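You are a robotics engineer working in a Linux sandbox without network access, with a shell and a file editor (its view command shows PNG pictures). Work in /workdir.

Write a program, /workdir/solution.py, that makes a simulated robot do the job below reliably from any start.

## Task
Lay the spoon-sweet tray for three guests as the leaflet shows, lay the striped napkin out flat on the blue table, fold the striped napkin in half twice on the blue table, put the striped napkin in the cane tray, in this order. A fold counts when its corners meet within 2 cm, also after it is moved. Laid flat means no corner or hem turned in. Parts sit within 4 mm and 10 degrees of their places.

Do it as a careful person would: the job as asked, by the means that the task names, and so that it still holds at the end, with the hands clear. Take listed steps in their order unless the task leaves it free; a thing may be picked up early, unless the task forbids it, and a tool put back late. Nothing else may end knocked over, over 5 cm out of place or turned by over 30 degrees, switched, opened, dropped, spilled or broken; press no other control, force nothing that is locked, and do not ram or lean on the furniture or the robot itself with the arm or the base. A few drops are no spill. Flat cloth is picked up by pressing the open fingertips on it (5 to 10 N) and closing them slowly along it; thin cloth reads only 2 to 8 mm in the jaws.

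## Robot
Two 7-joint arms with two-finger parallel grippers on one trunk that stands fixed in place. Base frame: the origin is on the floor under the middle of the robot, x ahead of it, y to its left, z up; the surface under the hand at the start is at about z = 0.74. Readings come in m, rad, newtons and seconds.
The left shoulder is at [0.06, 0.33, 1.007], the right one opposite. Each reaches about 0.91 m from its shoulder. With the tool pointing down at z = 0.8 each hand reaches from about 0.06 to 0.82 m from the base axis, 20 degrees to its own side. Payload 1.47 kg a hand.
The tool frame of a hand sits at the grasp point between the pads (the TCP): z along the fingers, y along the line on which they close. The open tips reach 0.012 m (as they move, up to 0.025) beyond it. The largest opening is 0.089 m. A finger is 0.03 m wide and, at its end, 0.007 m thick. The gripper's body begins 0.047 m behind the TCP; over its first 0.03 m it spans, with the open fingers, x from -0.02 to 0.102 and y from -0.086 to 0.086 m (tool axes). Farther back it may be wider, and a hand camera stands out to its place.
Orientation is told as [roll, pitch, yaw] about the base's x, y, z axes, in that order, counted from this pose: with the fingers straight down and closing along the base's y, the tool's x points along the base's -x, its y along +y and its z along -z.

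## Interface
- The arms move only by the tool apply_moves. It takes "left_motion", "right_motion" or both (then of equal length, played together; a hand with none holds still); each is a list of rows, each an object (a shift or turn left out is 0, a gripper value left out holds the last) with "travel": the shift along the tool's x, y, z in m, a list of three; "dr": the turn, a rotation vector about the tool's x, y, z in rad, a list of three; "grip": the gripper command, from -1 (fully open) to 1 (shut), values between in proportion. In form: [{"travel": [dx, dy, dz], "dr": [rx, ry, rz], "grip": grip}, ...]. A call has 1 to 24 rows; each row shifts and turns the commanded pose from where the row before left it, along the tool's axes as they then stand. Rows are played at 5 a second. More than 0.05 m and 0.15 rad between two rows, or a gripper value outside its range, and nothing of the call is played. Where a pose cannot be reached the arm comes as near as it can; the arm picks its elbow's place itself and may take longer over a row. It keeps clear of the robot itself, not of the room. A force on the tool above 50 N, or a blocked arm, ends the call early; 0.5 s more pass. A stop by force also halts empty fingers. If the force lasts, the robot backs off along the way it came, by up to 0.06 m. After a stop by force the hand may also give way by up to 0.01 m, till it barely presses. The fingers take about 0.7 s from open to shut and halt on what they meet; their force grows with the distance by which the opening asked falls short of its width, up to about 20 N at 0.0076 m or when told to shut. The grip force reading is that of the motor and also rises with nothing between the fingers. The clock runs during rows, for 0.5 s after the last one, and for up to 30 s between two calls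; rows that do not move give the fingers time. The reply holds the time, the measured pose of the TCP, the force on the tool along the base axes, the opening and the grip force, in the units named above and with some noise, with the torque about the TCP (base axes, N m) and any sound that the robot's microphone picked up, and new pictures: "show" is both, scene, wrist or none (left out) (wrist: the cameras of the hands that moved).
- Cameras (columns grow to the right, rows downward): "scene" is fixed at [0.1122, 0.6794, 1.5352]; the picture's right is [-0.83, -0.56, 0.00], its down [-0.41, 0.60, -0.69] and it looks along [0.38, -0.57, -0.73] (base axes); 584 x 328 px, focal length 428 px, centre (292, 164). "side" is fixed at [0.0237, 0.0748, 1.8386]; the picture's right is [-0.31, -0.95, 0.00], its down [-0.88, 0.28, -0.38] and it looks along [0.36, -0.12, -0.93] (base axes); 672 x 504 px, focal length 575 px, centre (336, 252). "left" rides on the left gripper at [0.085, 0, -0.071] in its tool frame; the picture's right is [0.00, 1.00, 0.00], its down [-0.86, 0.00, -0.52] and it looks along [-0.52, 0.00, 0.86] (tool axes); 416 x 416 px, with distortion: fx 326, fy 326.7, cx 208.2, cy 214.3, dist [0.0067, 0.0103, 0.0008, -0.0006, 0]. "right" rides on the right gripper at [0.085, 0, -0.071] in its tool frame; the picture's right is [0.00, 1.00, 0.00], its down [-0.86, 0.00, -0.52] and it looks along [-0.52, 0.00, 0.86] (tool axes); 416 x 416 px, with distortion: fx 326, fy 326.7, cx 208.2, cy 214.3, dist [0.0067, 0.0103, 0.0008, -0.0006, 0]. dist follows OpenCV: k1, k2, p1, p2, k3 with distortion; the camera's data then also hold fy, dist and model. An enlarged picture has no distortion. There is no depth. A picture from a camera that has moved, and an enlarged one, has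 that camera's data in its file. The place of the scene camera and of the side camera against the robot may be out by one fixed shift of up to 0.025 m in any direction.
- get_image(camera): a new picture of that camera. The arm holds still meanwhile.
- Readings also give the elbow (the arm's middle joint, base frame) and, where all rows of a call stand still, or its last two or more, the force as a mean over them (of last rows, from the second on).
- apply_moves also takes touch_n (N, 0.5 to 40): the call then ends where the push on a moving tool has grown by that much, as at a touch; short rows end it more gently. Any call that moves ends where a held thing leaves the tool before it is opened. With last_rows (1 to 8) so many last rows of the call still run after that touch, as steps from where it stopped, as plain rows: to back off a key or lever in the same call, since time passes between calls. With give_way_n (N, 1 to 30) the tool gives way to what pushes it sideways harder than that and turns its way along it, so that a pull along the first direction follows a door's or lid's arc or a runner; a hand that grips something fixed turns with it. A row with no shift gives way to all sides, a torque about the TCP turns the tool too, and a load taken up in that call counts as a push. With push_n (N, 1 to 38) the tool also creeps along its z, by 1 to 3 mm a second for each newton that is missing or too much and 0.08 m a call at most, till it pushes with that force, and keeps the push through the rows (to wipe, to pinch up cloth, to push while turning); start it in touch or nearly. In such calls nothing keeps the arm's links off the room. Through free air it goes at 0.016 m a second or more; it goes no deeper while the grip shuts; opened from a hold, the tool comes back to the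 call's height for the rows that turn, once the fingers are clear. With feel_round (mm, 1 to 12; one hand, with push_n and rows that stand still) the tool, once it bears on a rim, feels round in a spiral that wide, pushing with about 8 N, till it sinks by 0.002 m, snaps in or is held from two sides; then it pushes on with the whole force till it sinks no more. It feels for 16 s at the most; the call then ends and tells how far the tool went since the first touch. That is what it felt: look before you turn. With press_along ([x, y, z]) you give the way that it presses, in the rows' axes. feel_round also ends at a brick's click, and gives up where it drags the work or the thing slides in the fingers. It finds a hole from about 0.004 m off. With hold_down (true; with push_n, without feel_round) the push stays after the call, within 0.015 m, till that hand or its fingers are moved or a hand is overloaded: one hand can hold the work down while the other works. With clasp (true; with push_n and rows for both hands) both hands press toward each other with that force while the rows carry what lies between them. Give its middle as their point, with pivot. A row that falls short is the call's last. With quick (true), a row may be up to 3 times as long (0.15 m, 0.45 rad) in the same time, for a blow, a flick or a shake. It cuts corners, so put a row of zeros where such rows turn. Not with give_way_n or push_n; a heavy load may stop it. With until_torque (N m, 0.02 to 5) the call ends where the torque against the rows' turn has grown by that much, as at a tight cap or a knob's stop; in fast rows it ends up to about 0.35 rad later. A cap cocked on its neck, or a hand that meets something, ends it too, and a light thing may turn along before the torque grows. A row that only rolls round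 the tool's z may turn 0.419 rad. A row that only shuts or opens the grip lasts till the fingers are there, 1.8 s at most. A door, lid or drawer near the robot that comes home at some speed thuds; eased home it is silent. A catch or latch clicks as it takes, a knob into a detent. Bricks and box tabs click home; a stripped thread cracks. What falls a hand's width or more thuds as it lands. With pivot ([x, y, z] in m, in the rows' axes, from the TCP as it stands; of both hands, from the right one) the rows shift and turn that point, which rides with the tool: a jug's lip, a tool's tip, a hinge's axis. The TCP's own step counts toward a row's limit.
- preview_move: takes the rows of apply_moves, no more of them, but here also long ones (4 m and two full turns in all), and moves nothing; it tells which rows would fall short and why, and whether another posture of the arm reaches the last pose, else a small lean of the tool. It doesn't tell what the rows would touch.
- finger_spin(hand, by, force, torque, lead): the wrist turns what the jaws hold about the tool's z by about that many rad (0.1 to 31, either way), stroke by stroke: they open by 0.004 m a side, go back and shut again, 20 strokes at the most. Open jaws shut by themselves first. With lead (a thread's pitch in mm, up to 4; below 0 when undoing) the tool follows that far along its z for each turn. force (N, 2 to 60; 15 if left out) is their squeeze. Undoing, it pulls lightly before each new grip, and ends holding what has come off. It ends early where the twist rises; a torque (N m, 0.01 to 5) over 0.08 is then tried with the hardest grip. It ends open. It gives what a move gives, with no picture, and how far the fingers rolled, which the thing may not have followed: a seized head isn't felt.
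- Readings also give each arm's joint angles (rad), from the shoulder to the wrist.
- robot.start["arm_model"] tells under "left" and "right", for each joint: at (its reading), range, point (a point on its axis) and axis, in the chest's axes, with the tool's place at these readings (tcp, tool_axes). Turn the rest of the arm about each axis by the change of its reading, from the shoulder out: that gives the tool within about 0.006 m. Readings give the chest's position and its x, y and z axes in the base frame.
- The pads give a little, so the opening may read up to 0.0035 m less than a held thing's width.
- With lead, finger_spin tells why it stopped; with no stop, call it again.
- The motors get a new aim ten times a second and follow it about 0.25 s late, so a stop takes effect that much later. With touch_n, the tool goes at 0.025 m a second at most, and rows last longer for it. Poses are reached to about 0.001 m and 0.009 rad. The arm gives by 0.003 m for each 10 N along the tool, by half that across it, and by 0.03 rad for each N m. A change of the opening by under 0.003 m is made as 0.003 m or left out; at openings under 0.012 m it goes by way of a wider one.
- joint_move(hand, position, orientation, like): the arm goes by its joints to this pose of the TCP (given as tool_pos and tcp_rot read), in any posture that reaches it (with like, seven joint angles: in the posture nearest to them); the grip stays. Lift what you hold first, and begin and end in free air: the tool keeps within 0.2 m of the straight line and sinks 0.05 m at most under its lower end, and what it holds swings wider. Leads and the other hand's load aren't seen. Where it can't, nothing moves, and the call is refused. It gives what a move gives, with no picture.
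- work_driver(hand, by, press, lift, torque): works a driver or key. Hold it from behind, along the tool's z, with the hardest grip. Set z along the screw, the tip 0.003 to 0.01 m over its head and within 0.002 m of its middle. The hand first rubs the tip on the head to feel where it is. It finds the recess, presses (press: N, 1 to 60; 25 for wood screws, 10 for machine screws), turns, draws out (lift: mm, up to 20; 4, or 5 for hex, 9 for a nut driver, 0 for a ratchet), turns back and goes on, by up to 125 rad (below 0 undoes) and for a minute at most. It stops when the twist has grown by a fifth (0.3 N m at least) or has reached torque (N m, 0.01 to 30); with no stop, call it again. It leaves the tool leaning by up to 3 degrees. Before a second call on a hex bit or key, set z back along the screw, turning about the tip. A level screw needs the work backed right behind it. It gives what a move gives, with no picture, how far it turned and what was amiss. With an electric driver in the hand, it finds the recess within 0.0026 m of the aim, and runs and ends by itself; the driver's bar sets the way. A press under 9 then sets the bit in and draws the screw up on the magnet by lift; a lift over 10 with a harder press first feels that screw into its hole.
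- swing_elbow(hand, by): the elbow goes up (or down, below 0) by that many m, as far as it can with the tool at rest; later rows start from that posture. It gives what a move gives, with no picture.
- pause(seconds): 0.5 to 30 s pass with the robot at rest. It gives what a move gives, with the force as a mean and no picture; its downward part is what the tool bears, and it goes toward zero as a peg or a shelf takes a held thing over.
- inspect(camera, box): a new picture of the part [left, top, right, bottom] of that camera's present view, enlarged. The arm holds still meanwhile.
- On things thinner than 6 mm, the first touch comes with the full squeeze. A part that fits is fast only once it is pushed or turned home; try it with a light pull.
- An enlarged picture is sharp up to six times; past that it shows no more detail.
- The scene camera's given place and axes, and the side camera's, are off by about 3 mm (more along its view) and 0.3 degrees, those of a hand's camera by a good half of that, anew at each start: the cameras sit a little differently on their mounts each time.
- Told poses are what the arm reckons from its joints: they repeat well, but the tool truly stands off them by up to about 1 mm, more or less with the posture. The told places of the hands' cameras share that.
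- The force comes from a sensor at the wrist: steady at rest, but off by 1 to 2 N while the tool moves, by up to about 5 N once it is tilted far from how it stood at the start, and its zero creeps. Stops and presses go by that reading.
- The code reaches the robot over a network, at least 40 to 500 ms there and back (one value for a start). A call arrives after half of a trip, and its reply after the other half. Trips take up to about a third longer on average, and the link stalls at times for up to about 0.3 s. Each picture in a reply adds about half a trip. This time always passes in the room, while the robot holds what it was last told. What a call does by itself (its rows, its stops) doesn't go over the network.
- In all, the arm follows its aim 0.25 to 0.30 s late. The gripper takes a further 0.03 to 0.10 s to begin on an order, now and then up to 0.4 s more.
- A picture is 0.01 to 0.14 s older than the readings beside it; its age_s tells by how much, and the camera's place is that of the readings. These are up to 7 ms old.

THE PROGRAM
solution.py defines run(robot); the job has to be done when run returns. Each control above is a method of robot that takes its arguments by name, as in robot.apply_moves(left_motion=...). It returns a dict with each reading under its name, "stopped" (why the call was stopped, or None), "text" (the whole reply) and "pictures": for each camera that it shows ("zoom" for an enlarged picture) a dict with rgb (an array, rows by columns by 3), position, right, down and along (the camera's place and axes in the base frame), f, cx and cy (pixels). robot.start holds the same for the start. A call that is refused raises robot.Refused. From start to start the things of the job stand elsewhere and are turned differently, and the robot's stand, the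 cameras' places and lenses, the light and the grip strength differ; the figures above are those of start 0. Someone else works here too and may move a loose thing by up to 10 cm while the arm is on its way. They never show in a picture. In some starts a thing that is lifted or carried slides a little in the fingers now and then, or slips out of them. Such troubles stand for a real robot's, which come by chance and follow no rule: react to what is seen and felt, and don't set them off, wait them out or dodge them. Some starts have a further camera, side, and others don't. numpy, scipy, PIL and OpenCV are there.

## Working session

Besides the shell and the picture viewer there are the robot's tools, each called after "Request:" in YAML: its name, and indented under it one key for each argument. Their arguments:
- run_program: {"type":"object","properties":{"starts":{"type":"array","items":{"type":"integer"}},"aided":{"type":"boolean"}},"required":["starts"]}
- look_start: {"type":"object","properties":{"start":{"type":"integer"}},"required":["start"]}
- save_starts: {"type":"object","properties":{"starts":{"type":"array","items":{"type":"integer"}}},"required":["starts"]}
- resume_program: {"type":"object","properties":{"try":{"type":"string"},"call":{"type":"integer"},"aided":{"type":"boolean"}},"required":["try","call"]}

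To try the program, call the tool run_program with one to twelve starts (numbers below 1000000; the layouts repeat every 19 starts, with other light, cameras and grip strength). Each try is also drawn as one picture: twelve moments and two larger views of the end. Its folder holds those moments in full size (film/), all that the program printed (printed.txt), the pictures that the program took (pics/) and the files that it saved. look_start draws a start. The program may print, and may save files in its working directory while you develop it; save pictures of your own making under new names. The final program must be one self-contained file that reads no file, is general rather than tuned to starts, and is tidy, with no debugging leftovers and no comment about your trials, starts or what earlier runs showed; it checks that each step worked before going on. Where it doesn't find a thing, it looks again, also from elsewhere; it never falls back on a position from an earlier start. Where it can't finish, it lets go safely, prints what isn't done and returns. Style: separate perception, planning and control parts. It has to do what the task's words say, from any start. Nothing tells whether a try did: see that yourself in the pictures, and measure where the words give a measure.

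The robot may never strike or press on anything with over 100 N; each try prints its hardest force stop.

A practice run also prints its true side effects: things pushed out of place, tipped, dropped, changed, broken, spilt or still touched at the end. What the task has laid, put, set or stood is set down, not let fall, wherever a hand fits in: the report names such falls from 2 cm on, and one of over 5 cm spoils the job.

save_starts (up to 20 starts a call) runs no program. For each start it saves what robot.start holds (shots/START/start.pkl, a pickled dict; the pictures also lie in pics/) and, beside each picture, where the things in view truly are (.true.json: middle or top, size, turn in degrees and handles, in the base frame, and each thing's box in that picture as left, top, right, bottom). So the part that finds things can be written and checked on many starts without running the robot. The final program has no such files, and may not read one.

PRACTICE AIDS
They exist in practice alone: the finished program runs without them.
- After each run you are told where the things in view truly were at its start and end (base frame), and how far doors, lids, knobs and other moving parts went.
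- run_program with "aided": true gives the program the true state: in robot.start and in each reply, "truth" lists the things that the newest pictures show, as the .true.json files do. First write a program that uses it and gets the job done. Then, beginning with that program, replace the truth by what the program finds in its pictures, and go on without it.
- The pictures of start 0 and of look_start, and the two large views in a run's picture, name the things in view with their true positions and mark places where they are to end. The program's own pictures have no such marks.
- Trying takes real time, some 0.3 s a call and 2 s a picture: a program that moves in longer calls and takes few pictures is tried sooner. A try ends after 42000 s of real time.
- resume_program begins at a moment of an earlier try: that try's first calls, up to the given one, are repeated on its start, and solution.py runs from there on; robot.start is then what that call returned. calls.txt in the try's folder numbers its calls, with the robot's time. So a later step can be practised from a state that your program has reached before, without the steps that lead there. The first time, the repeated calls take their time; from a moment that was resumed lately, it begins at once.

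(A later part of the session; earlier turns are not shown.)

```bash
cd /workdir; ls dev; wc -l dev/p*.py; cat dev/xg.py; cat dev/build.py; cat dev/p9_run.py
```

```text
_var.py
base.py
build.py
cam.py
cs.sh
debug.py
layouts.pk
lib.py
m1.py
m2.py
m3.py
m4.py
m5.py
m6.py
m7.py
m8.py
maps.py
mk.sh
mont.py
moves.py
n1.py
n2.py
n3.py
old
ortho.py
p1_geometry.py
p2_perception.py
p2b_napkin.py
p3_planning.py
p3b_napkin.py
p4_control.py
p5_tray.py
p6_napkin.py
p9_run.py
pk.py
raw.py
snaps.py
state_157.pk
sum.sh
t1.py
t2.py
t3.py
t4.py
t5.py
t6.py
t7.py
t8.py
tickets
x_measure.py
x_survey.py
xa.py
xb.py
xc.py
xd.py
xe.py
xf.py
xg.py
xlib.py
xlib2.py
  163 dev/p1_geometry.py
  418 dev/p2_perception.py
  118 dev/p2b_napkin.py
  139 dev/p3_planning.py
  268 dev/p3b_napkin.py
  205 dev/p4_control.py
  198 dev/p5_tray.py
  243 dev/p6_napkin.py
   12 dev/p9_run.py
    7 dev/pk.py
 1771 total

VS = [dict(tug=False, apart=0.004), dict(tug=True, apart=0.0), dict(tug=False, apart=0.0), dict(tug=True, apart=0.004)]
def run(robot):
    V = ticket(); OPT.update(VS[V % len(VS)], rounds=14); note('VARIANT', OPT)
    B = Bench(robot); B.survey()
    try: TrayLayer(B).lay()
    except Trouble as t: note('TROUBLE', t)
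    note('TRAY DONE', robot.n); robot.tag = 'cloth'
    try: NapkinFolder(B).tidy_away(); note('ALL DONE')
    except Trouble as t: note('TROUBLE', t)
    for hand in HANDS: B.park(hand)
import sys,glob,re
args=sys.argv[1:]
src=''.join(open(f).read() for f in sorted(glob.glob('/workdir/dev/p[0-9]*.py'),key=lambda f:f.replace('_','0')))
if 'final' in args:
    src=re.sub(r'(?m)^\s*note\(.*\)\n','',src)
else:
    for a in args: src+='\n'+open(a).read()
    src+=open('/workdir/dev/debug.py').read()
open('/workdir/solution.py','w').write(src)
compile(src,'solution.py','exec')


def run(robot):
    bench = Bench(robot)
    try:
        bench.survey()
        TrayLayer(bench).lay()
        NapkinFolder(bench).tidy_away()
    except Trouble as trouble:
        print("Not done:", trouble)
    for hand in HANDS:
        bench.park(hand)
```

```bash
cd /workdir; cat dev/p6_napkin.py
```

```text
OPT = dict(tilt=0.5, tug=False, apart=0.0, rounds=22)
SHAPES = NAPKIN_SIDE * np.array([(1, 1), (1, 0.5), (0.5, 0.5)])
SHAPE_TOLERANCES = (0.012, 0.015, 0.014)


class NapkinFolder:
    """Spreads the napkin, folds it twice and lays it in the cane tray."""

    def __init__(self, bench):
        self.bench, self.arms, self.scene = bench, bench.arms, bench.scene
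        self.site = self.basket_home = self.spine = None
        self.last_held = []

    def tidy_away(self):
        self.make_room()
        try:
            self.fold_and_stow()
        finally:
            persist("the cane tray is not back in its place", self.slide_basket, self.basket_home)

    def fold_and_stow(self):
        """Goes on from each shape that looks right, and back to spreading from any other."""
        folds = 0
        for _ in range(OPT['rounds']):
            cloth = self.view()
            try:
                if cloth.misshape(SHAPES[folds]) > SHAPE_TOLERANCES[folds]:
                    folds = 0
                    self.spread(cloth)
                elif folds < 2:
                    self.fold(cloth)
                    folds += 1
                else:
                    return self.stow(cloth)
            except Setback as setback:
                note('SETBACK', setback)
                continue
        raise Trouble("the napkin is not " + ("laid flat and folded", "folded twice", "in the cane tray")[folds])

    def make_room(self):
        """Chooses where the napkin is to lie, and slides the cane tray away from there for the time being."""
        bench, scene = self.bench, self.scene
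        bench.take_turn("right")
        bench.calibrate("right", scene.basket)
        others = [solid for solid in scene.solids() if solid is not scene.basket]
        self.site, self.basket_home = plan_site(scene.table, others), scene.basket.xy.copy()
        note('SITE', self.site.xy, self.site.yaw)
        aside = scene.basket.xy + plan_shift(scene.basket, self.site, scene.table, others)
        persist("the cane tray is in the napkin's way", self.slide_basket, aside)

    def find_basket(self):
        bench, scene = self.bench, self.scene
        bench.take_turn("right")
        bench.travel("right", overview_pose("right", scene.basket.xy, 0.33), MAX_OPENING)
        view = bench.look("right")
        if not scene.refresh(view, scene.basket):
            bench.survey()
            raise Setback("the cane tray is not where it was")
        return view

    def slide_basket(self, goal):
        arms, bench, basket = self.arms, self.bench, self.scene.basket
        for _ in range(3):
            self.find_basket()
            basket = self.scene.basket
            shift = goal - basket.xy
            if np.linalg.norm(shift) < 0.012:
                return
            grasp = rim_grasp(basket, shift, [solid for solid in self.scene.solids() if solid is not basket])
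            bench.travel("right", grasp.at_height(0.08), 0.022)
            arms.go("right", grasp.at_height(0.055))
            if arms.go("right", grasp, touch_n=5) == "done":
                arms.set_opening(["right"], 0.0, rows=4)
                note('RIM', arms.opening("right"), shift)
                if arms.opening("right") > 0.003:
                    arms.go("right", arms.pose("right").moved(shift), speed=0.1)
                    basket.xy = basket.xy + arms.pose("right").xy - grasp.xy
                arms.set_opening(["right"], 0.016)
            arms.go("right", arms.pose("right").at_height(0.09))
        raise Setback("it does not follow the hand")

    def view(self):
        """Looks down on the napkin, from other places again until all of it is in the picture."""
        bench, scene = self.bench, self.scene
        for turn in (0.0, 0.0, 0.7, -0.7, 0.0):
            bench.take_turn("right")
            bench.travel("right", overview_pose("right", scene.napkin, 0.46, turn), MAX_OPENING)
            self.arms.unwind("right")
            cloth = Cloth([bench.look("right")], Grid.around(scene.napkin, 0.3, 0.001), scene)
            if cloth.found:
                scene.napkin = cloth.centre
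            else:
                bench.survey()
            if cloth.whole:
                note('CLOTH', cloth, self.arms.robot.n)
                return cloth
        raise Trouble("the napkin is not to be seen in full")

    def work_jaws(self, shifts, opening, push, rows):
        """Opens or shuts jaws that press on the table, while the hands shift over it."""
        arms = self.arms
        for hand in shifts:
            arms.go(hand, arms.pose(hand).at_height(0.015), speed=0.02, touch_n=2)
        ramps = {hand: np.linspace(grip_command(arms.opening(hand)), grip_command(opening), rows + 1)[1:] for hand in shifts}
        steps = {hand: [*(shift @ arms.pose(hand).R[:2, :2] / rows).tolist(), 0.0] for hand, shift in shifts.items()}
        arms.play({hand: [{"grip": float(grip), "travel": steps[hand]} for grip in ramp] for hand, ramp in ramps.items()},
                  push_n=push)

    def pinch_up(self, cloth, carry, push=6, thickness=0.0006):
        """Pinches the cloth where a carry begins, if it still lies as it was seen."""
        arms, hands = self.arms, list(carry.pinches)[::-1]
        for hand in hands:
            pose = carry.start_pose(hand)
            self.bench.travel(hand, pose.at_height(0.13 if reach_margin(hand, pose) > 0.02 else 0.075), carry.pinches[hand].opening)
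        if cloth and not cloth.agrees_with(self.bench.look(hands[0]), self.scene):
            raise Setback("it was moved")
        arms.follow({hand: [carry.start_pose(hand).at_height(0.042)] for hand in hands}, speed=0.12)
        self.work_jaws({hand: pinch.shift for hand, pinch in carry.pinches.items()}, 0.0, push, 8)
        for _ in range(3):
            unshut = [hand for hand in hands if arms.squeeze(hand) < 10]
            if unshut:
                arms.set_opening(unshut, 0.0, rows=3, push_n=push)
        note('PINCH', {hand: arms.opening(hand) for hand in hands}, carry.margin)
        if min(arms.opening(hand) for hand in hands) < thickness:
            self.smooth_out(carry)
            raise Setback("the jaws missed it")

    def smooth_out(self, carry, apart=0.0):
        """Undoes the pinches on the table, so that the cloth between the fingers lies flat again."""
        poses = {hand: self.arms.pose(hand) for hand in carry.pinches}
        middle = np.mean([pose.xy for pose in poses.values()], 0)
        shifts = {hand: apart * unit(pose.xy - middle) - turn2(pose.yaw - carry.start_pose(hand).yaw) @ carry.pinches[hand].shift
                  for hand, pose in poses.items()}
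        self.work_jaws(shifts, next(iter(carry.pinches.values())).opening, 3, 6)
        self.rise(shifts)

    def rise(self, hands):
        self.arms.follow({hand: [self.arms.pose(hand).moved(up=0.07)] for hand in hands}, speed=0.15)

    def trace(self, carry, lines, speed=0.15):
        """Takes the hands along lines, also on from where a call ended early."""
        ways = carry.poses(lines)
        lead = next(iter(ways))
        while ways[lead]:
            outcome = self.arms.follow(ways, speed)
            if outcome in ("done", "blocked"):
                break
            note('TRACE', outcome)
            nearest = np.argmin([dist(pose.p, self.arms.pose(lead).p) for pose in ways[lead]])
            ways = {hand: way[max(nearest, 1):] for hand, way in ways.items()}

    def stretch(self, carry):
        """Draws the hands apart until the hem between them is taut, and gives the span at which it just is not."""
        arms = self.arms
        arms.follow(carry.poses(carry.down[:1]), speed=0.012, touch_n=2)
        tips = [arms.pose(hand).p + TIP_LENGTH * arms.pose(hand).R[:, 2] for hand in HANDS]
        taut = (arms.force("right") - arms.force("left")) @ unit(tips[0] - tips[1]) / 2
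        note('SPAN', carry.up[-1].span, dist(*tips), taut)
        return dist(*tips) - 0.003 - 0.001 * np.clip(taut, 0, 10)

    def spread(self, cloth):
        """Lays the napkin out by two of its tips, or else draws it to where both hands reach it."""
        carry = None if OPT['tug'] else self.choose_spreading(cloth)
        OPT['tug'] = False
        if carry:
            self.pinch_up(cloth, carry)
            self.last_held = [carry.down[-1].end(hand) for hand in HANDS]
            self.trace(carry, carry.up, 0.18)
            span = self.stretch(carry)
            self.trace(carry, [replace(line, span=span) for line in carry.down])
            self.smooth_out(carry, OPT['apart'])
        else:
            tip = max(cloth.tips(), key=lambda tip: min(tip.turn, 1.0) - 8 * dist(tip.xy, (0.2, 0.0)))
            carry = plan_tug(cloth, tip, self.site, self.scene.solids())
            note('TUG', tip, carry.down[-1], carry.margin)
            self.pinch_up(cloth, carry)
            self.last_held = []
            self.trace(carry, carry.up + carry.down, 0.12)
            self.smooth_out(carry)
        self.scene.napkin = self.site.xy

    def choose_spreading(self, cloth):
        """The carry by the likeliest hem that both hands reach, rather not the one that was held last."""
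        def merit(pair):
            again = sum(any(dist(tip.xy, spot) < 0.07 for spot in self.last_held) for tip in pair)
            return edge_merit(cloth, *pair) - 0.3 * again

        pairs = [pair for pair in itertools.permutations(cloth.tips(), 2) if merit(pair) > -0.5
                 and abs(wrap(Line.between(pair[0].xy, pair[1].xy).yaw - self.site.yaw)) < 2.1]
        for left, right in sorted(pairs, key=merit, reverse=True):
            carry = plan_spreading(cloth, left, right, self.site, self.scene.solids())
            note('EDGE', left, right, merit((left, right)), carry.margin)
            if carry.margin > -0.002:
                return carry

    def fold(self, cloth):
        arms, carry = self.arms, plan_fold(cloth, self.site, self.scene.table, self.scene.solids(), OPT['tilt'])
        if not carry:
            self.spread(cloth)
            raise Setback("it lies out of reach")
        note('FOLD', carry.up[0], carry.down[-1], carry.margin)
        self.pinch_up(cloth, carry, 7)
        self.trace(carry, carry.up + carry.down, 0.12)
        arms.set_opening(HANDS, 0.014, rows=3)
        arms.follow({hand: [pose.at(pose.p - 0.035 * pose.R[:, 2]), pose.at(pose.p - 0.05 * pose.R[:, 2] + 0.06 * UP)]
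                     for hand, pose in zip(HANDS, map(arms.pose, HANDS))}, speed=0.1)
        self.spine = bearing(carry.down[-1].middle - carry.down[0].middle)
        self.scene.napkin, self.last_held = self.site.xy, []

    def stow(self, cloth):
        scene = self.scene

        def planned():
            return plan_stowing(cloth, self.spine, scene.basket, [solid for solid in scene.solids() if solid is not scene.basket])

        self.find_basket()
        carry = planned()
        note('STOW', carry.down[-1], carry.margin)
        self.pinch_up(cloth, carry, 8, 0.003)
        self.trace(carry, carry.up, 0.1)
        before = scene.basket.xy
        hanging = Thing(Kind("napkin", (0.03, 0.07), 0.0, 0.1), carry.up[-1].middle, carry.up[-1].yaw, 0.04)
        scene.refresh(self.bench.look("right"), scene.basket, [hanging], least_shift=0.012)
        if dist(before, scene.basket.xy) > 0:
            carry = planned()
            self.trace(carry, carry.up[-1:], 0.1)
        self.trace(carry, carry.down, 0.1)
        self.smooth_out(carry)
        stripes = stripes_in(self.find_basket(), scene)
        note('SNAP stowed', self.arms.robot.n, stripes and (stripes.kind.half, scene.basket.inward(stripes.xy)))
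        if not lies_stowed(stripes, scene.basket):
            self.fetch(stripes)
            raise Setback("it does not lie folded in the cane tray")

    def fetch(self, stripes):
        """Takes the napkin back to its site, if it lies on the cane tray."""
        if stripes:
            carry = plan_fetching(stripes, self.scene.basket, self.site, self.scene.solids())
            self.pinch_up(None, carry, 8)
            self.trace(carry, carry.up + carry.down)
            self.smooth_out(carry)
```

```bash
cd /workdir; rm -f dev/tickets/*; python3 dev/build.py dev/xg.py; cat dev/debug.py; cat dev/p4_control.py dev/p5_tray.py
```

```text
# ---- debug wrapper (not in the final program)
import pickle as _pk, time as _time, builtins as _bi, traceback as _tb
_log = open('log.txt', 'w'); _T0 = _time.time()
def note(*a):
    if a and a[0] == 'HANG':
        if OPT.get('watch'):
            r = a[1]; A = Arms(r); A.readings = r.last; m = (A.pose('left').p + A.pose('right').p) / 2 - [0, 0, 0.14]; p = _SPY[0].start0
            d = m - p['position']; u = p['cx'] + p['f'] * (d @ p['right']) / (d @ p['along']); v = p['cy'] + p['f'] * (d @ p['down']) / (d @ p['along'])
            try: r.inspect(camera='scene', box=[int(max(u - 85, 0)), int(max(v - 85, 0)), int(min(u + 85, 584)), int(min(v + 85, 328))]); note('SNAP hang', r.n)
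            except Exception as e: note(e)
        return
    if a and a[0] == 'CLOTH':
        c = a[1]; t = [t for t in _SPY[0].truth or [] if t['name'] == 'striped napkin']; C = np.array(t[0]['own_corners']) if t else None
        return note('SNAP view', a[2], 'share %.2f' % c.share, 'mis', [round(1000 * c.misshape(s)) for s in ((.27, .27), (.27, .135), (.135, .135))],
                    *(['T', t[0]['lies_open'], [round(dist(C[i], C[j]) * 1000) for i, j in ((0, 1), (1, 2), (2, 3), (3, 0), (0, 2), (1, 3))], 'z', np.round((C[:, 2] - .74) * 1000).astype(int)] if t else []))
    with np.printoptions(precision=4, suppress=True, linewidth=200):
        _bi.print(*[round(x, 4) if isinstance(x, float) else x for x in a], file=_log); _log.flush()
Pose.__repr__ = lambda s: 'P(%.4f %.4f h%.4f y%.2f l%.2f,%.2f)' % (s.p[0], s.p[1], s.p[2]-TABLE_Z, s.yaw, *s.lean)
class Spy:
    def __init__(s, robot):
        s._r = robot; s.start = robot.start; s.Refused = robot.Refused; s.n = 0; s.last = robot.start; s.truth = robot.start.get('truth'); s.tag = ''; s.start0 = robot.start.get('pictures', {}).get('scene')
    def __getattr__(s, name):
        f = getattr(s._r, name)
        def call(**kw):
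            rep = f(**kw); s.n += 1
            import sys
            fr = sys._getframe(1); chain = []
            while fr and len(chain) < 9: chain.append(fr.f_code.co_name); fr = fr.f_back
            chain = [c for c in chain if c not in ('play', 'follow', 'go', 'picture', 'run', '_run', '<module>', '_run_code', '_run_module_as_main','<listcomp>','<genexpr>')][:3]
            if 'time_s' in rep:
                s.last = rep; A = Arms(s); A.readings = rep
                hs = [h for h in HANDS if h + '_motion' in kw or kw.get('hand') == h] or (list(HANDS) if name == 'pause' else [])
                ex = [l[:30]+'..'+l[-80:] if 'reach' in l else l[:75] for l in rep['text'].split('\n') if not l.startswith(('time_s','left_','right_','chest','left joints','right joints','stops so'))]
                ex = ['touch' if 'force on the tool changed' in e else e for e in ex]
                note('  #%d t%.0f/%.0f %s' % (s.n, rep['time_s'], _time.time()-_T0, '<'.join(chain)), *['%s %r F%s w%.4f g%.0f' % (h[0].upper(), A.pose(h), str(rep[h+'_ft_force']).replace(' ',''), rep[h+'_width'], rep[h+'_grip_force']) for h in hs], *ex)
            for k, p in rep.get('pictures', {}).items():
                s.truth = rep.get('truth')
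                _pk.dump(dict(p, truth=rep.get('truth'), camera=kw.get('camera'), box=kw.get('box'), readings={a: b for a, b in s.last.items() if a.startswith(('left_', 'right_', 'time'))}, chain=chain), open('c%03d.pkl' % s.n, 'wb'))
                nap = [t for t in rep.get('truth') or [] if t['name'] == 'striped napkin']
                note('  #%d pic %s %s' % (s.n, kw.get('camera'), '<'.join(chain)), *([str(nap[0]['own_corners']).replace(' ',''), nap[0]['lies_open']] if nap and s.tag == 'cloth' else []))
            return rep
        return call
_refresh = Scene.refresh
def _spy_refresh(self, view, thing, held=(), **kw):
    masked = view.without([o for o in (*self.upright(), *held) if o is not thing]); before = (thing.xy, thing.yaw)
    r = _refresh(self, view, thing, held, **kw)
    n = _SPY[0].n; _pk.dump(dict(n=n, kind=thing.kind.name, before=before, after=(thing.xy, thing.yaw), lift=thing.lift, clear=np.packbits(masked.clear), eye=view.eye, axes=view.axes, ok=r), open('f%03d_%s.pk' % (n, thing.kind.name[-4:]), 'wb'))
    return r
Scene.refresh = _spy_refresh
_align = Scene.align_tray
def _spy_align(self, view, landmark, held):
    masked = view.without([*self.upright(), held]); b = self.tray.xy; r = _align(self, view, landmark, held); n = _SPY[0].n
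    _pk.dump(dict(n=n, kind=landmark.kind.name, radius=landmark.kind.radius, before=(landmark.xy, landmark.yaw), after=(landmark.xy + self.tray.xy - b, landmark.yaw), lift=0, clear=np.packbits(masked.clear), eye=view.eye, axes=view.axes, ok=r), open('f%03d_align.pk' % n, 'wb'))
    return r
Scene.align_tray = _spy_align
_SPY = []
_run = run
def run(robot):
    try:
        _SPY.append(Spy(robot)); return _run(_SPY[0])
    except Exception:
        note(_tb.format_exc()); raise

Tip.__repr__ = lambda s: 'Tip(%.3f %.3f t%.1f l%.2f)' % (*s.xy, s.turn, s.likeness)
Line.__repr__ = lambda s: 'Line(%.3f %.3f y%.2f s%.3f h%.3f t%.1f)' % (*s.middle, s.yaw, s.span, s.height, s.tilt)
def ticket():
    import os
    for i in range(100):
        try: os.close(os.open('/workdir/dev/tickets/%d' % i, os.O_CREAT | os.O_EXCL)); return i
        except FileExistsError: pass
def save(name, *things):
    _pk.dump(things, open(name, 'wb'))

# ======================================================================================
# Control
# ======================================================================================

ROW_TIME = 0.2
ROWS_PER_CALL = 24
ROW_TURN = 0.14


def grip_command(opening):
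    return float(np.clip(1 - 2 * opening / MAX_OPENING, -1, 1))


class Arms:
    """Moves the hands along straight stretches and keeps the newest readings."""

    def __init__(self, robot):
        self.robot = robot
        self.readings = robot.start

    def pose(self, hand):
        p = np.array(self.readings[hand + "_tool_pos"])
        R = Rotation.from_euler("xyz", self.readings[hand + "_tcp_rot"]).as_matrix() @ TOOL_DOWN
        last_joint = self.readings[hand + "_joint angles"][6] * (1 if hand == "left" else -1)
        return Pose.from_axes(p, R, bearing(p - 0.2 * R[:, 2] - SHOULDER[hand]) + np.pi + last_joint)

    def opening(self, hand):
        return self.readings[hand + "_width"]

    def squeeze(self, hand):
        return self.readings[hand + "_grip_force"]

    def force(self, hand):
        return np.array(self.readings[hand + "_ft_force"])

    def play(self, rows, **options):
        """Plays rows and tells how the call ended: done, touch, lost, short or blocked."""
        self.readings = self.robot.apply_moves(**{hand + "_motion": r for hand, r in rows.items()}, **options)
        stopped = self.readings["stopped"]
        if stopped:
            return "touch" if "as was asked" in stopped else "lost" if "held" in stopped else "blocked"
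        return "short" if "out of reach" in self.readings["text"] else "done"

    def rows(self, ways, speed, opening=None):
        """Rows of equal number that take each hand through its poses."""
        tracks = {hand: [self.pose(hand)] for hand in ways}
        for goals in zip(*ways.values()):
            goals = {hand: wound(hand, goal) for hand, goal in zip(ways, goals)}
            steps = 1
            for hand, b in goals.items():
                a = tracks[hand][-1]
                steps = max(steps, dist(a.p, b.p) / (speed * ROW_TIME),
                            (abs(b.yaw - a.yaw) + dist(a.lean, b.lean)) / ROW_TURN)
            steps = int(np.ceil(steps))
            for hand, b in goals.items():
                a = tracks[hand][-1]
                tracks[hand] += [a.mix(b, (i + 1) / steps) for i in range(steps)]
        grip = {} if opening is None else {"grip": grip_command(opening)}
        return {hand: [dict(grip, travel=(a.R.T @ (b.p - a.p)).tolist(),
                            dr=Rotation.from_matrix(a.R.T @ b.R).as_rotvec().tolist())
                       for a, b in zip(track, track[1:])] for hand, track in tracks.items()}

    def follow(self, ways, speed=0.22, opening=None, **options):
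        rows = self.rows(ways, speed, opening)
        count = len(next(iter(rows.values())))
        for first in range(0, count, ROWS_PER_CALL):
            outcome = self.play({hand: r[first:first + ROWS_PER_CALL] for hand, r in rows.items()}, **options)
            if outcome != "done":
                return outcome
        return "done"

    def go(self, hand, *poses, **options):
        return self.follow({hand: poses}, **options)

    def settle(self, hand, pose, point=(0.0, 0.0, 0.0), tolerance=0.0004):
        """Takes out what the joints' friction leaves of a move, judged at a point that rides with the tool."""
        for _ in range(4):
            now = self.pose(hand)
            off = pose.p + pose.R @ point - now.p - now.R @ point
            if np.linalg.norm(off * [1, 1, 0.3]) < tolerance:
                break
            self.go(hand, now.at(now.p + off))

    def set_opening(self, hands, opening, rows=2, **options):
        """Opens or shuts the jaws evenly over a number of rows."""
        ramps = {hand: np.linspace(grip_command(self.opening(hand)), grip_command(opening), rows + 1)[1:]
                 for hand in hands}
        return self.play({hand: [{"grip": float(g)} for g in ramp] for hand, ramp in ramps.items()}, **options)

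    def rest(self, seconds=0.5):
        self.readings = self.robot.pause(seconds=seconds)

    def raise_elbow(self, hand):
        """Swings the elbow back over the line from shoulder to hand if it has drifted aside."""
        pose = self.pose(hand)
        ahead = unit((pose.p - 0.247 * pose.R[:, 2] - SHOULDER[hand])[:2])
        elbow = np.array(self.readings[hand + "_elbow"]) - SHOULDER[hand]
        if abs(ahead[0] * elbow[1] - ahead[1] * elbow[0]) > 0.06:
            try:
                self.readings = self.robot.swing_elbow(hand=hand, by=0.15)
            except self.robot.Refused:
                pass

    def unwind(self, hand):
        """Where the shoulder has wound up, brings it back with the hand staying where it is, high in free air."""
        joints, pose = list(self.readings[hand + "_joint angles"]), self.pose(hand)
        if abs(joints[2]) > 0.6:
            joints[:3] = -SIDE[hand] * bearing(arm_links(hand, pose)[0]), 0.0, 0.0
            joints[4] = 0.0
            try:
                self.readings = self.robot.joint_move(hand=hand, position=self.readings[hand + "_tool_pos"],
                                                      orientation=self.readings[hand + "_tcp_rot"], like=joints)
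            except self.robot.Refused:
                pass
            note('UNWIND', hand, self.readings[hand + "_joint angles"])

    def picture(self, hand):
        return self.robot.get_image(camera=hand)["pictures"][hand]


class Setback(Exception):
    """An attempt that failed in a way that another one may mend."""


def persist(complaint, step, *arguments, attempts=6):
    """Repeats a step after each setback, and gives up with the complaint in the end."""
    for _ in range(attempts):
        try:
            return step(*arguments)
        except Setback as setback:
            note('SETBACK', setback)
            reason = setback
    raise Trouble(f"{complaint}: {reason}")


class Bench:
    """The arms, their cameras and the scene: looking, and getting about."""

    def __init__(self, robot):
        self.arms, self.scene = Arms(robot), Scene()
        self.mounts = {hand: np.zeros(6) for hand in HANDS}
        self.tints = {hand: TABLE_TINT for hand in HANDS}
        self.calibrated = set()

    def look(self, hand):
        arms = self.arms
        view = View(arms.picture(hand), hand, arms.pose(hand), arms.opening(hand), self.mounts[hand], self.tints[hand])
        self.tints[hand] = view.tint
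        return view

    def travel(self, hand, goal, opening=None, load=np.zeros((0, 3)), solids=None):
        """Takes a hand, with the points of its load, over whatever stands in between."""
        start = self.arms.pose(hand)
        body = np.vstack([hand_points(self.arms.opening(hand) if opening is None else opening), load])
        route = plan_route(hand, start, goal, body, self.scene.solids() if solids is None else solids)
        if opening is not None and route[0].height > start.height + 0.005:
            self.arms.go(hand, route[0])
        outcome = self.arms.go(hand, *route, opening=opening)
        if outcome == "short":
            self.arms.raise_elbow(hand)
            outcome = self.arms.go(hand, *route[-2:])
        return outcome

    def park(self, hand):
        if dist(self.arms.pose(hand).p, PARKED[hand].p) > 0.02:
            self.travel(hand, PARKED[hand])
        self.arms.unwind(hand)

    def take_turn(self, hand):
        """Clears the table for one hand."""
        self.park(HANDS[hand == "left"])

    def survey(self):
        """Looks the whole table over with both hands, from other places again while something is missing."""
        arms, views = self.arms, []
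        arms.follow({hand: [arms.pose(hand).at_height(0.36)] for hand in HANDS})
        arms.follow({hand: [survey_pose(hand, SURVEY_SPOTS[hand][0], 0.1)] for hand in HANDS}, opening=MAX_OPENING)
        for shift, slant in ((0.0, 0.1), (0.06, -0.1)):
            for hand in HANDS:
                arms.raise_elbow(hand)
                for spot in SURVEY_SPOTS[hand]:
                    arms.go(hand, survey_pose(hand, np.add(spot, shift), slant))
                    views.append(self.look(hand))
                arms.go(hand, PARKED[hand])
            if self.scene.survey(views[-10:]):
                break
        note('survey', [(t.kind.name, t.xy, round(t.yaw, 2), round(getattr(t, 'match', 0), 2)) for t in self.scene.standing()])
        return views

    def calibrate(self, hand, tray):
        """Finds how a hand's camera truly sits, from views of a tray with the tool turned on the spot."""
        if hand in self.calibrated:
            return
        views = []
        for pose in calibration_poses(hand, tray, self.scene.solids()):
            self.travel(hand, pose, MAX_OPENING)
            view, before = self.look(hand), tray.xy
            if self.scene.refresh(view, tray):
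                views = (views if dist(before, tray.xy) < 0.009 else []) + [view.without(self.scene.upright())]
        if len(views) >= 3:
            found = fit(views, tray, (0.008, 0.004, 0.002, 0.002), mount=self.mounts[hand])
            tray.xy, tray.yaw = found.xy, found.yaw
            self.calibrated.add(hand)
            note('mount', hand, self.mounts[hand] * 1000, found.score)


HOVER = 0.095
PROBES = [np.array(step) * (0.0016, 0.002) for step in sorted(
    itertools.product(range(-4, 5), range(-2, 3)), key=lambda step: np.hypot(step[0], 1.7 * step[1]))][:23]


@dataclass
class Hold:
    """A part in the jaws: where its foot and its outline are in the tool's frame."""
    part: Thing
    plan: Transfer
    grasp: Pose
    foot: np.ndarray
    outline: np.ndarray


class TrayLayer:
    """Sets the jar, the glasses, the dishes and the forks into the serving tray."""

    def __init__(self, bench):
        self.bench, self.arms, self.scene = bench, bench.arms, bench.scene

    def lay(self):
        for kind in (JAR, GLASS, DISH):
            for place in POCKETS[kind.name]:
                persist(f"a {kind.name} is not in its pocket", self.seat_part, kind, place)
        for slot in self.fork_order():
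            persist("a fork is not in the rack", self.stand_fork, slot)

    def fork_order(self):
        """The rack's slots, beginning farthest from the camera, so that no fork hides the next slot."""
        scene = self.scene
        plan = plan_transfer(scene.block_fork(SLOTS[1]), scene.rack_fork(SLOTS[1]), scene.solids())
        return sorted(SLOTS, key=lambda slot: -scene.rack_fork(slot).xy @ heading(plan.place.yaw))

    def seat_part(self, kind, place):
        scene = self.scene
        parts = [part for part in scene.loose if part.kind is kind]
        if not parts:
            self.bench.survey()
            raise Setback("it is not to be seen")
        part = min(parts, key=lambda part: (part.lift == 0, dist(part.xy, scene.tray.xy)))
        hold = self.pick(part, lambda: part, lambda: scene.seat(kind, place))
        scene.loose.remove(part)
        self.put(hold, lambda: scene.seat(kind, place))
        found = scene.seat(kind, place)
        seen = scene.refresh(self.bench.look(hold.plan.hand), found)
        note('SEATED', kind.name, (found.xy - scene.seat(kind, place).xy) * 1000, seen)
        if seen and dist(found.xy, scene.seat(kind, place).xy) > 0.004:
            scene.loose.append(found)
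            raise Setback("it does not sit in it")
        scene.seated.append((kind, place))

    def stand_fork(self, slot):
        scene = self.scene
        if not scene.forks_in_block:
            raise Trouble("a fork is not in the rack: none is left in the block")
        source = min(scene.forks_in_block, key=lambda slot: (slot == SLOTS[1], scene.block_fork(slot).xy[0]))
        hold = self.pick(scene.block, lambda: scene.block_fork(source), lambda: scene.rack_fork(slot))
        scene.forks_in_block.remove(source)
        self.put(hold, lambda: scene.rack_fork(slot))
        scene.forks_in_rack.append(slot)
        view = self.bench.look(hold.plan.hand)

    def hover_over(self, mark, part, goal):
        """Plans a part's transfer and brings the open hand over it, again if a close look shows things moved."""
        bench, scene = self.bench, self.scene
        grip = GRIPS[part().kind.name]
        for _ in range(4):
            plan = plan_transfer(part(), goal(), scene.solids())
            note('PLAN', part().kind.name, plan)
            planned = [thing.xy for thing in scene.standing()]
            bench.take_turn(plan.hand)
            bench.calibrate(plan.hand, scene.tray)
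            bench.travel(plan.hand, plan.pick.moved(up=HOVER), grip.opening(grip.room_before))
            view = bench.look(plan.hand)
            if not scene.refresh(view, mark):
                bench.survey()
                raise Setback("it is not where it was")
            for thing in scene.loose:
                if thing is not mark and dist(thing.xy, mark.xy) < 0.15 and view.sees(thing.corners()) > 0.8:
                    scene.refresh(view, thing)
            if max(dist(xy, thing.xy) for xy, thing in zip(planned, scene.standing())) < 0.012:
                return plan
        raise Setback("it is never found where it was last seen")

    def pick(self, mark, part, goal):
        """Grips a part, whose place follows from the `mark`; `part` and `goal` tell where they are now."""
        arms, plan = self.arms, self.hover_over(mark, part, goal)
        part, hand = part(), plan.hand
        grip = GRIPS[part.kind.name]
        yaw = plan.pick.yaw + (wrap(part.yaw - plan.pick.yaw, np.pi) if part.kind is FORK else 0)
        grasp = grasp_pose(part, yaw, plan.tilt)
        above = grasp.moved(up=part.kind.height - grip.tips_at + 0.006)
        arms.go(hand, above)
        arms.settle(hand, above, tolerance=0.001)
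        if arms.go(hand, grasp, touch_n=8) != "done":
            arms.go(hand, grasp.moved(up=HOVER))
            raise Setback("the fingers met something")
        arms.settle(hand, grasp)
        arms.set_opening([hand], max(grip.width - 0.009, 0), rows=5)
        if not grip.holds(arms.opening(hand)):
            self.let_go(hand, grip.opening(grip.room_before))
            raise Setback("the jaws missed it")
        grasp = arms.pose(hand)
        return Hold(part, plan, grasp, (lifted(part.xy, part.lift) - grasp.p) @ grasp.R * [1, 0, 1],
                    (part.corners() - grasp.p) @ grasp.R)

    def let_go(self, hand, opening):
        arms = self.arms
        arms.set_opening([hand], opening, rows=4)
        arms.go(hand, arms.pose(hand).moved(up=0.04), speed=0.08)
        arms.go(hand, arms.pose(hand).moved(up=HOVER - 0.04))

    def in_hand(self, hold):
        """The held part as it stands now."""
        pose = self.arms.pose(hold.plan.hand)
        foot = pose.p + pose.R @ hold.foot
        return Thing(hold.part.kind, foot[:2], pose.yaw, foot[2] - TABLE_Z)

    def check_hold(self, hold):
        """Gives up a part that has left the jaws, and sets one back that has slid far in them."""
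        hand = hold.plan.hand
        if not GRIPS[hold.part.kind.name].holds(self.arms.opening(hand)):
            self.arms.rest()
            if self.arms.squeeze(hand) > 4:
                self.put_back(hold)
            self.bench.survey()
            raise Setback("it slipped in the fingers")

    def held_over(self, hold, goal, height, offset=(0.0, 0.0)):
        """The pose that holds a part's foot at a height over its goal, offset along the tool's level axes."""
        yaw = hold.plan.place.yaw + (wrap(goal.yaw - hold.plan.place.yaw, np.pi) if goal.kind is FORK else 0)
        pose = Pose([0, 0, 0], yaw, heading(yaw) * hold.plan.tilt)
        return pose.at(lifted(goal.xy + turn2(yaw) @ offset, height) - pose.R @ hold.foot)

    def aim(self, hold, goal, rim):
        """Holds a part over its goal as a close look shows it; looks from higher up if the tray is not there."""
        bench, scene, hand = self.bench, self.scene, hold.plan.hand
        for rise in (0.13, 0.2, None):
            bench.travel(hand, self.held_over(hold, goal(), rim + 0.06), load=hold.outline)
            self.check_hold(hold)
            landmark = scene.rack() if goal().kind is FORK else Thing(POCKET[goal().kind.name], goal().xy)
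            if scene.align_tray(bench.look(hand), landmark, self.in_hand(hold)) or not rise:
                return
            bench.travel(hand, self.held_over(hold, goal(), rim + rise), load=hold.outline)
            scene.refresh(bench.look(hand), scene.tray, [self.in_hand(hold)], least_shift=0.008)

    def probe(self, hold, start, lowest):
        """Lowers a part from a pose until it touches. Gives its foot's height then, or None without a touch."""
        arms, hand = self.arms, hold.plan.hand
        touched = arms.go(hand, start, touch_n=5) != "done"
        if not touched:
            arms.settle(hand, start, hold.foot)
            down = lowest - self.in_hand(hold).lift
            touched = arms.go(hand, arms.pose(hand).moved(up=down), speed=0.007, touch_n=3) != "done"
        return self.in_hand(hold).lift if touched else None

    def put(self, hold, goal):
        """Carries a part to its goal and lowers it, at places round about while it meets the rim.
        A part may have slid in the jaws, so a step between two touches tells the floor as well as its height does."""
        arms, hand, grip = self.arms, hold.plan.hand, GRIPS[hold.part.kind.name]
        rim, floor = RACK_TOP if hold.part.kind is FORK else CORK_TOP, goal().lift
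        arms.go(hand, arms.pose(hand).moved(up=0.045), speed=0.08)
        self.check_hold(hold)
        offsets, touches, clear = list(PROBES), [], rim + 0.012
        for count in range(len(PROBES)):
            if not touches or count % 6 == 3:
                self.aim(hold, goal, rim)
            offset = offsets.pop(0)
            depth = self.probe(hold, self.held_over(hold, goal(), clear, offset), floor - 0.005)
            note('DOWN', hold.part.kind.name, count, offset * 1000, depth or 0.0)
            self.check_hold(hold)
            if depth is None or depth > rim + 0.018:
                arms.go(hand, arms.pose(hand).moved(up=0.03), speed=0.05)
                offsets, touches = list(PROBES), []
                continue
            if depth < rim - 0.005 or any((rim - floor) / 2 < other - depth < rim - floor + 0.003 for other, _ in touches):
                return self.let_go(hand, grip.opening(grip.room_after))
            lower = [spot for other, spot in touches if depth - other > (rim - floor) / 2]
            offsets = lower[:1] + offsets
            touches = [(depth, offset)] + ([] if lower else touches)
            clear = depth + 0.004 + (rim - floor) * (depth < floor + 0.018)
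            arms.go(hand, arms.pose(hand).moved(up=clear - depth), speed=0.05)
        self.put_back(hold)
        self.bench.survey()
        raise Setback("it does not go in")

    def put_back(self, hold):
        """Sets a part down where it was taken from."""
        part, hand, grip = hold.part, hold.plan.hand, GRIPS[hold.part.kind.name]
        self.arms.go(hand, self.arms.pose(hand).moved(up=0.04), speed=0.08)
        self.bench.travel(hand, hold.grasp.moved(up=0.06), load=hold.outline + (0, 0, 0.04))
        self.probe(hold, hold.grasp.moved(up=0.035), part.lift - 0.005)
        self.let_go(hand, grip.opening(grip.room_after))
        if part.kind is FORK:
            self.scene.forks_in_block.insert(0, min(SLOTS, key=lambda slot: dist(self.scene.block.outward(slot), part.xy)))
```

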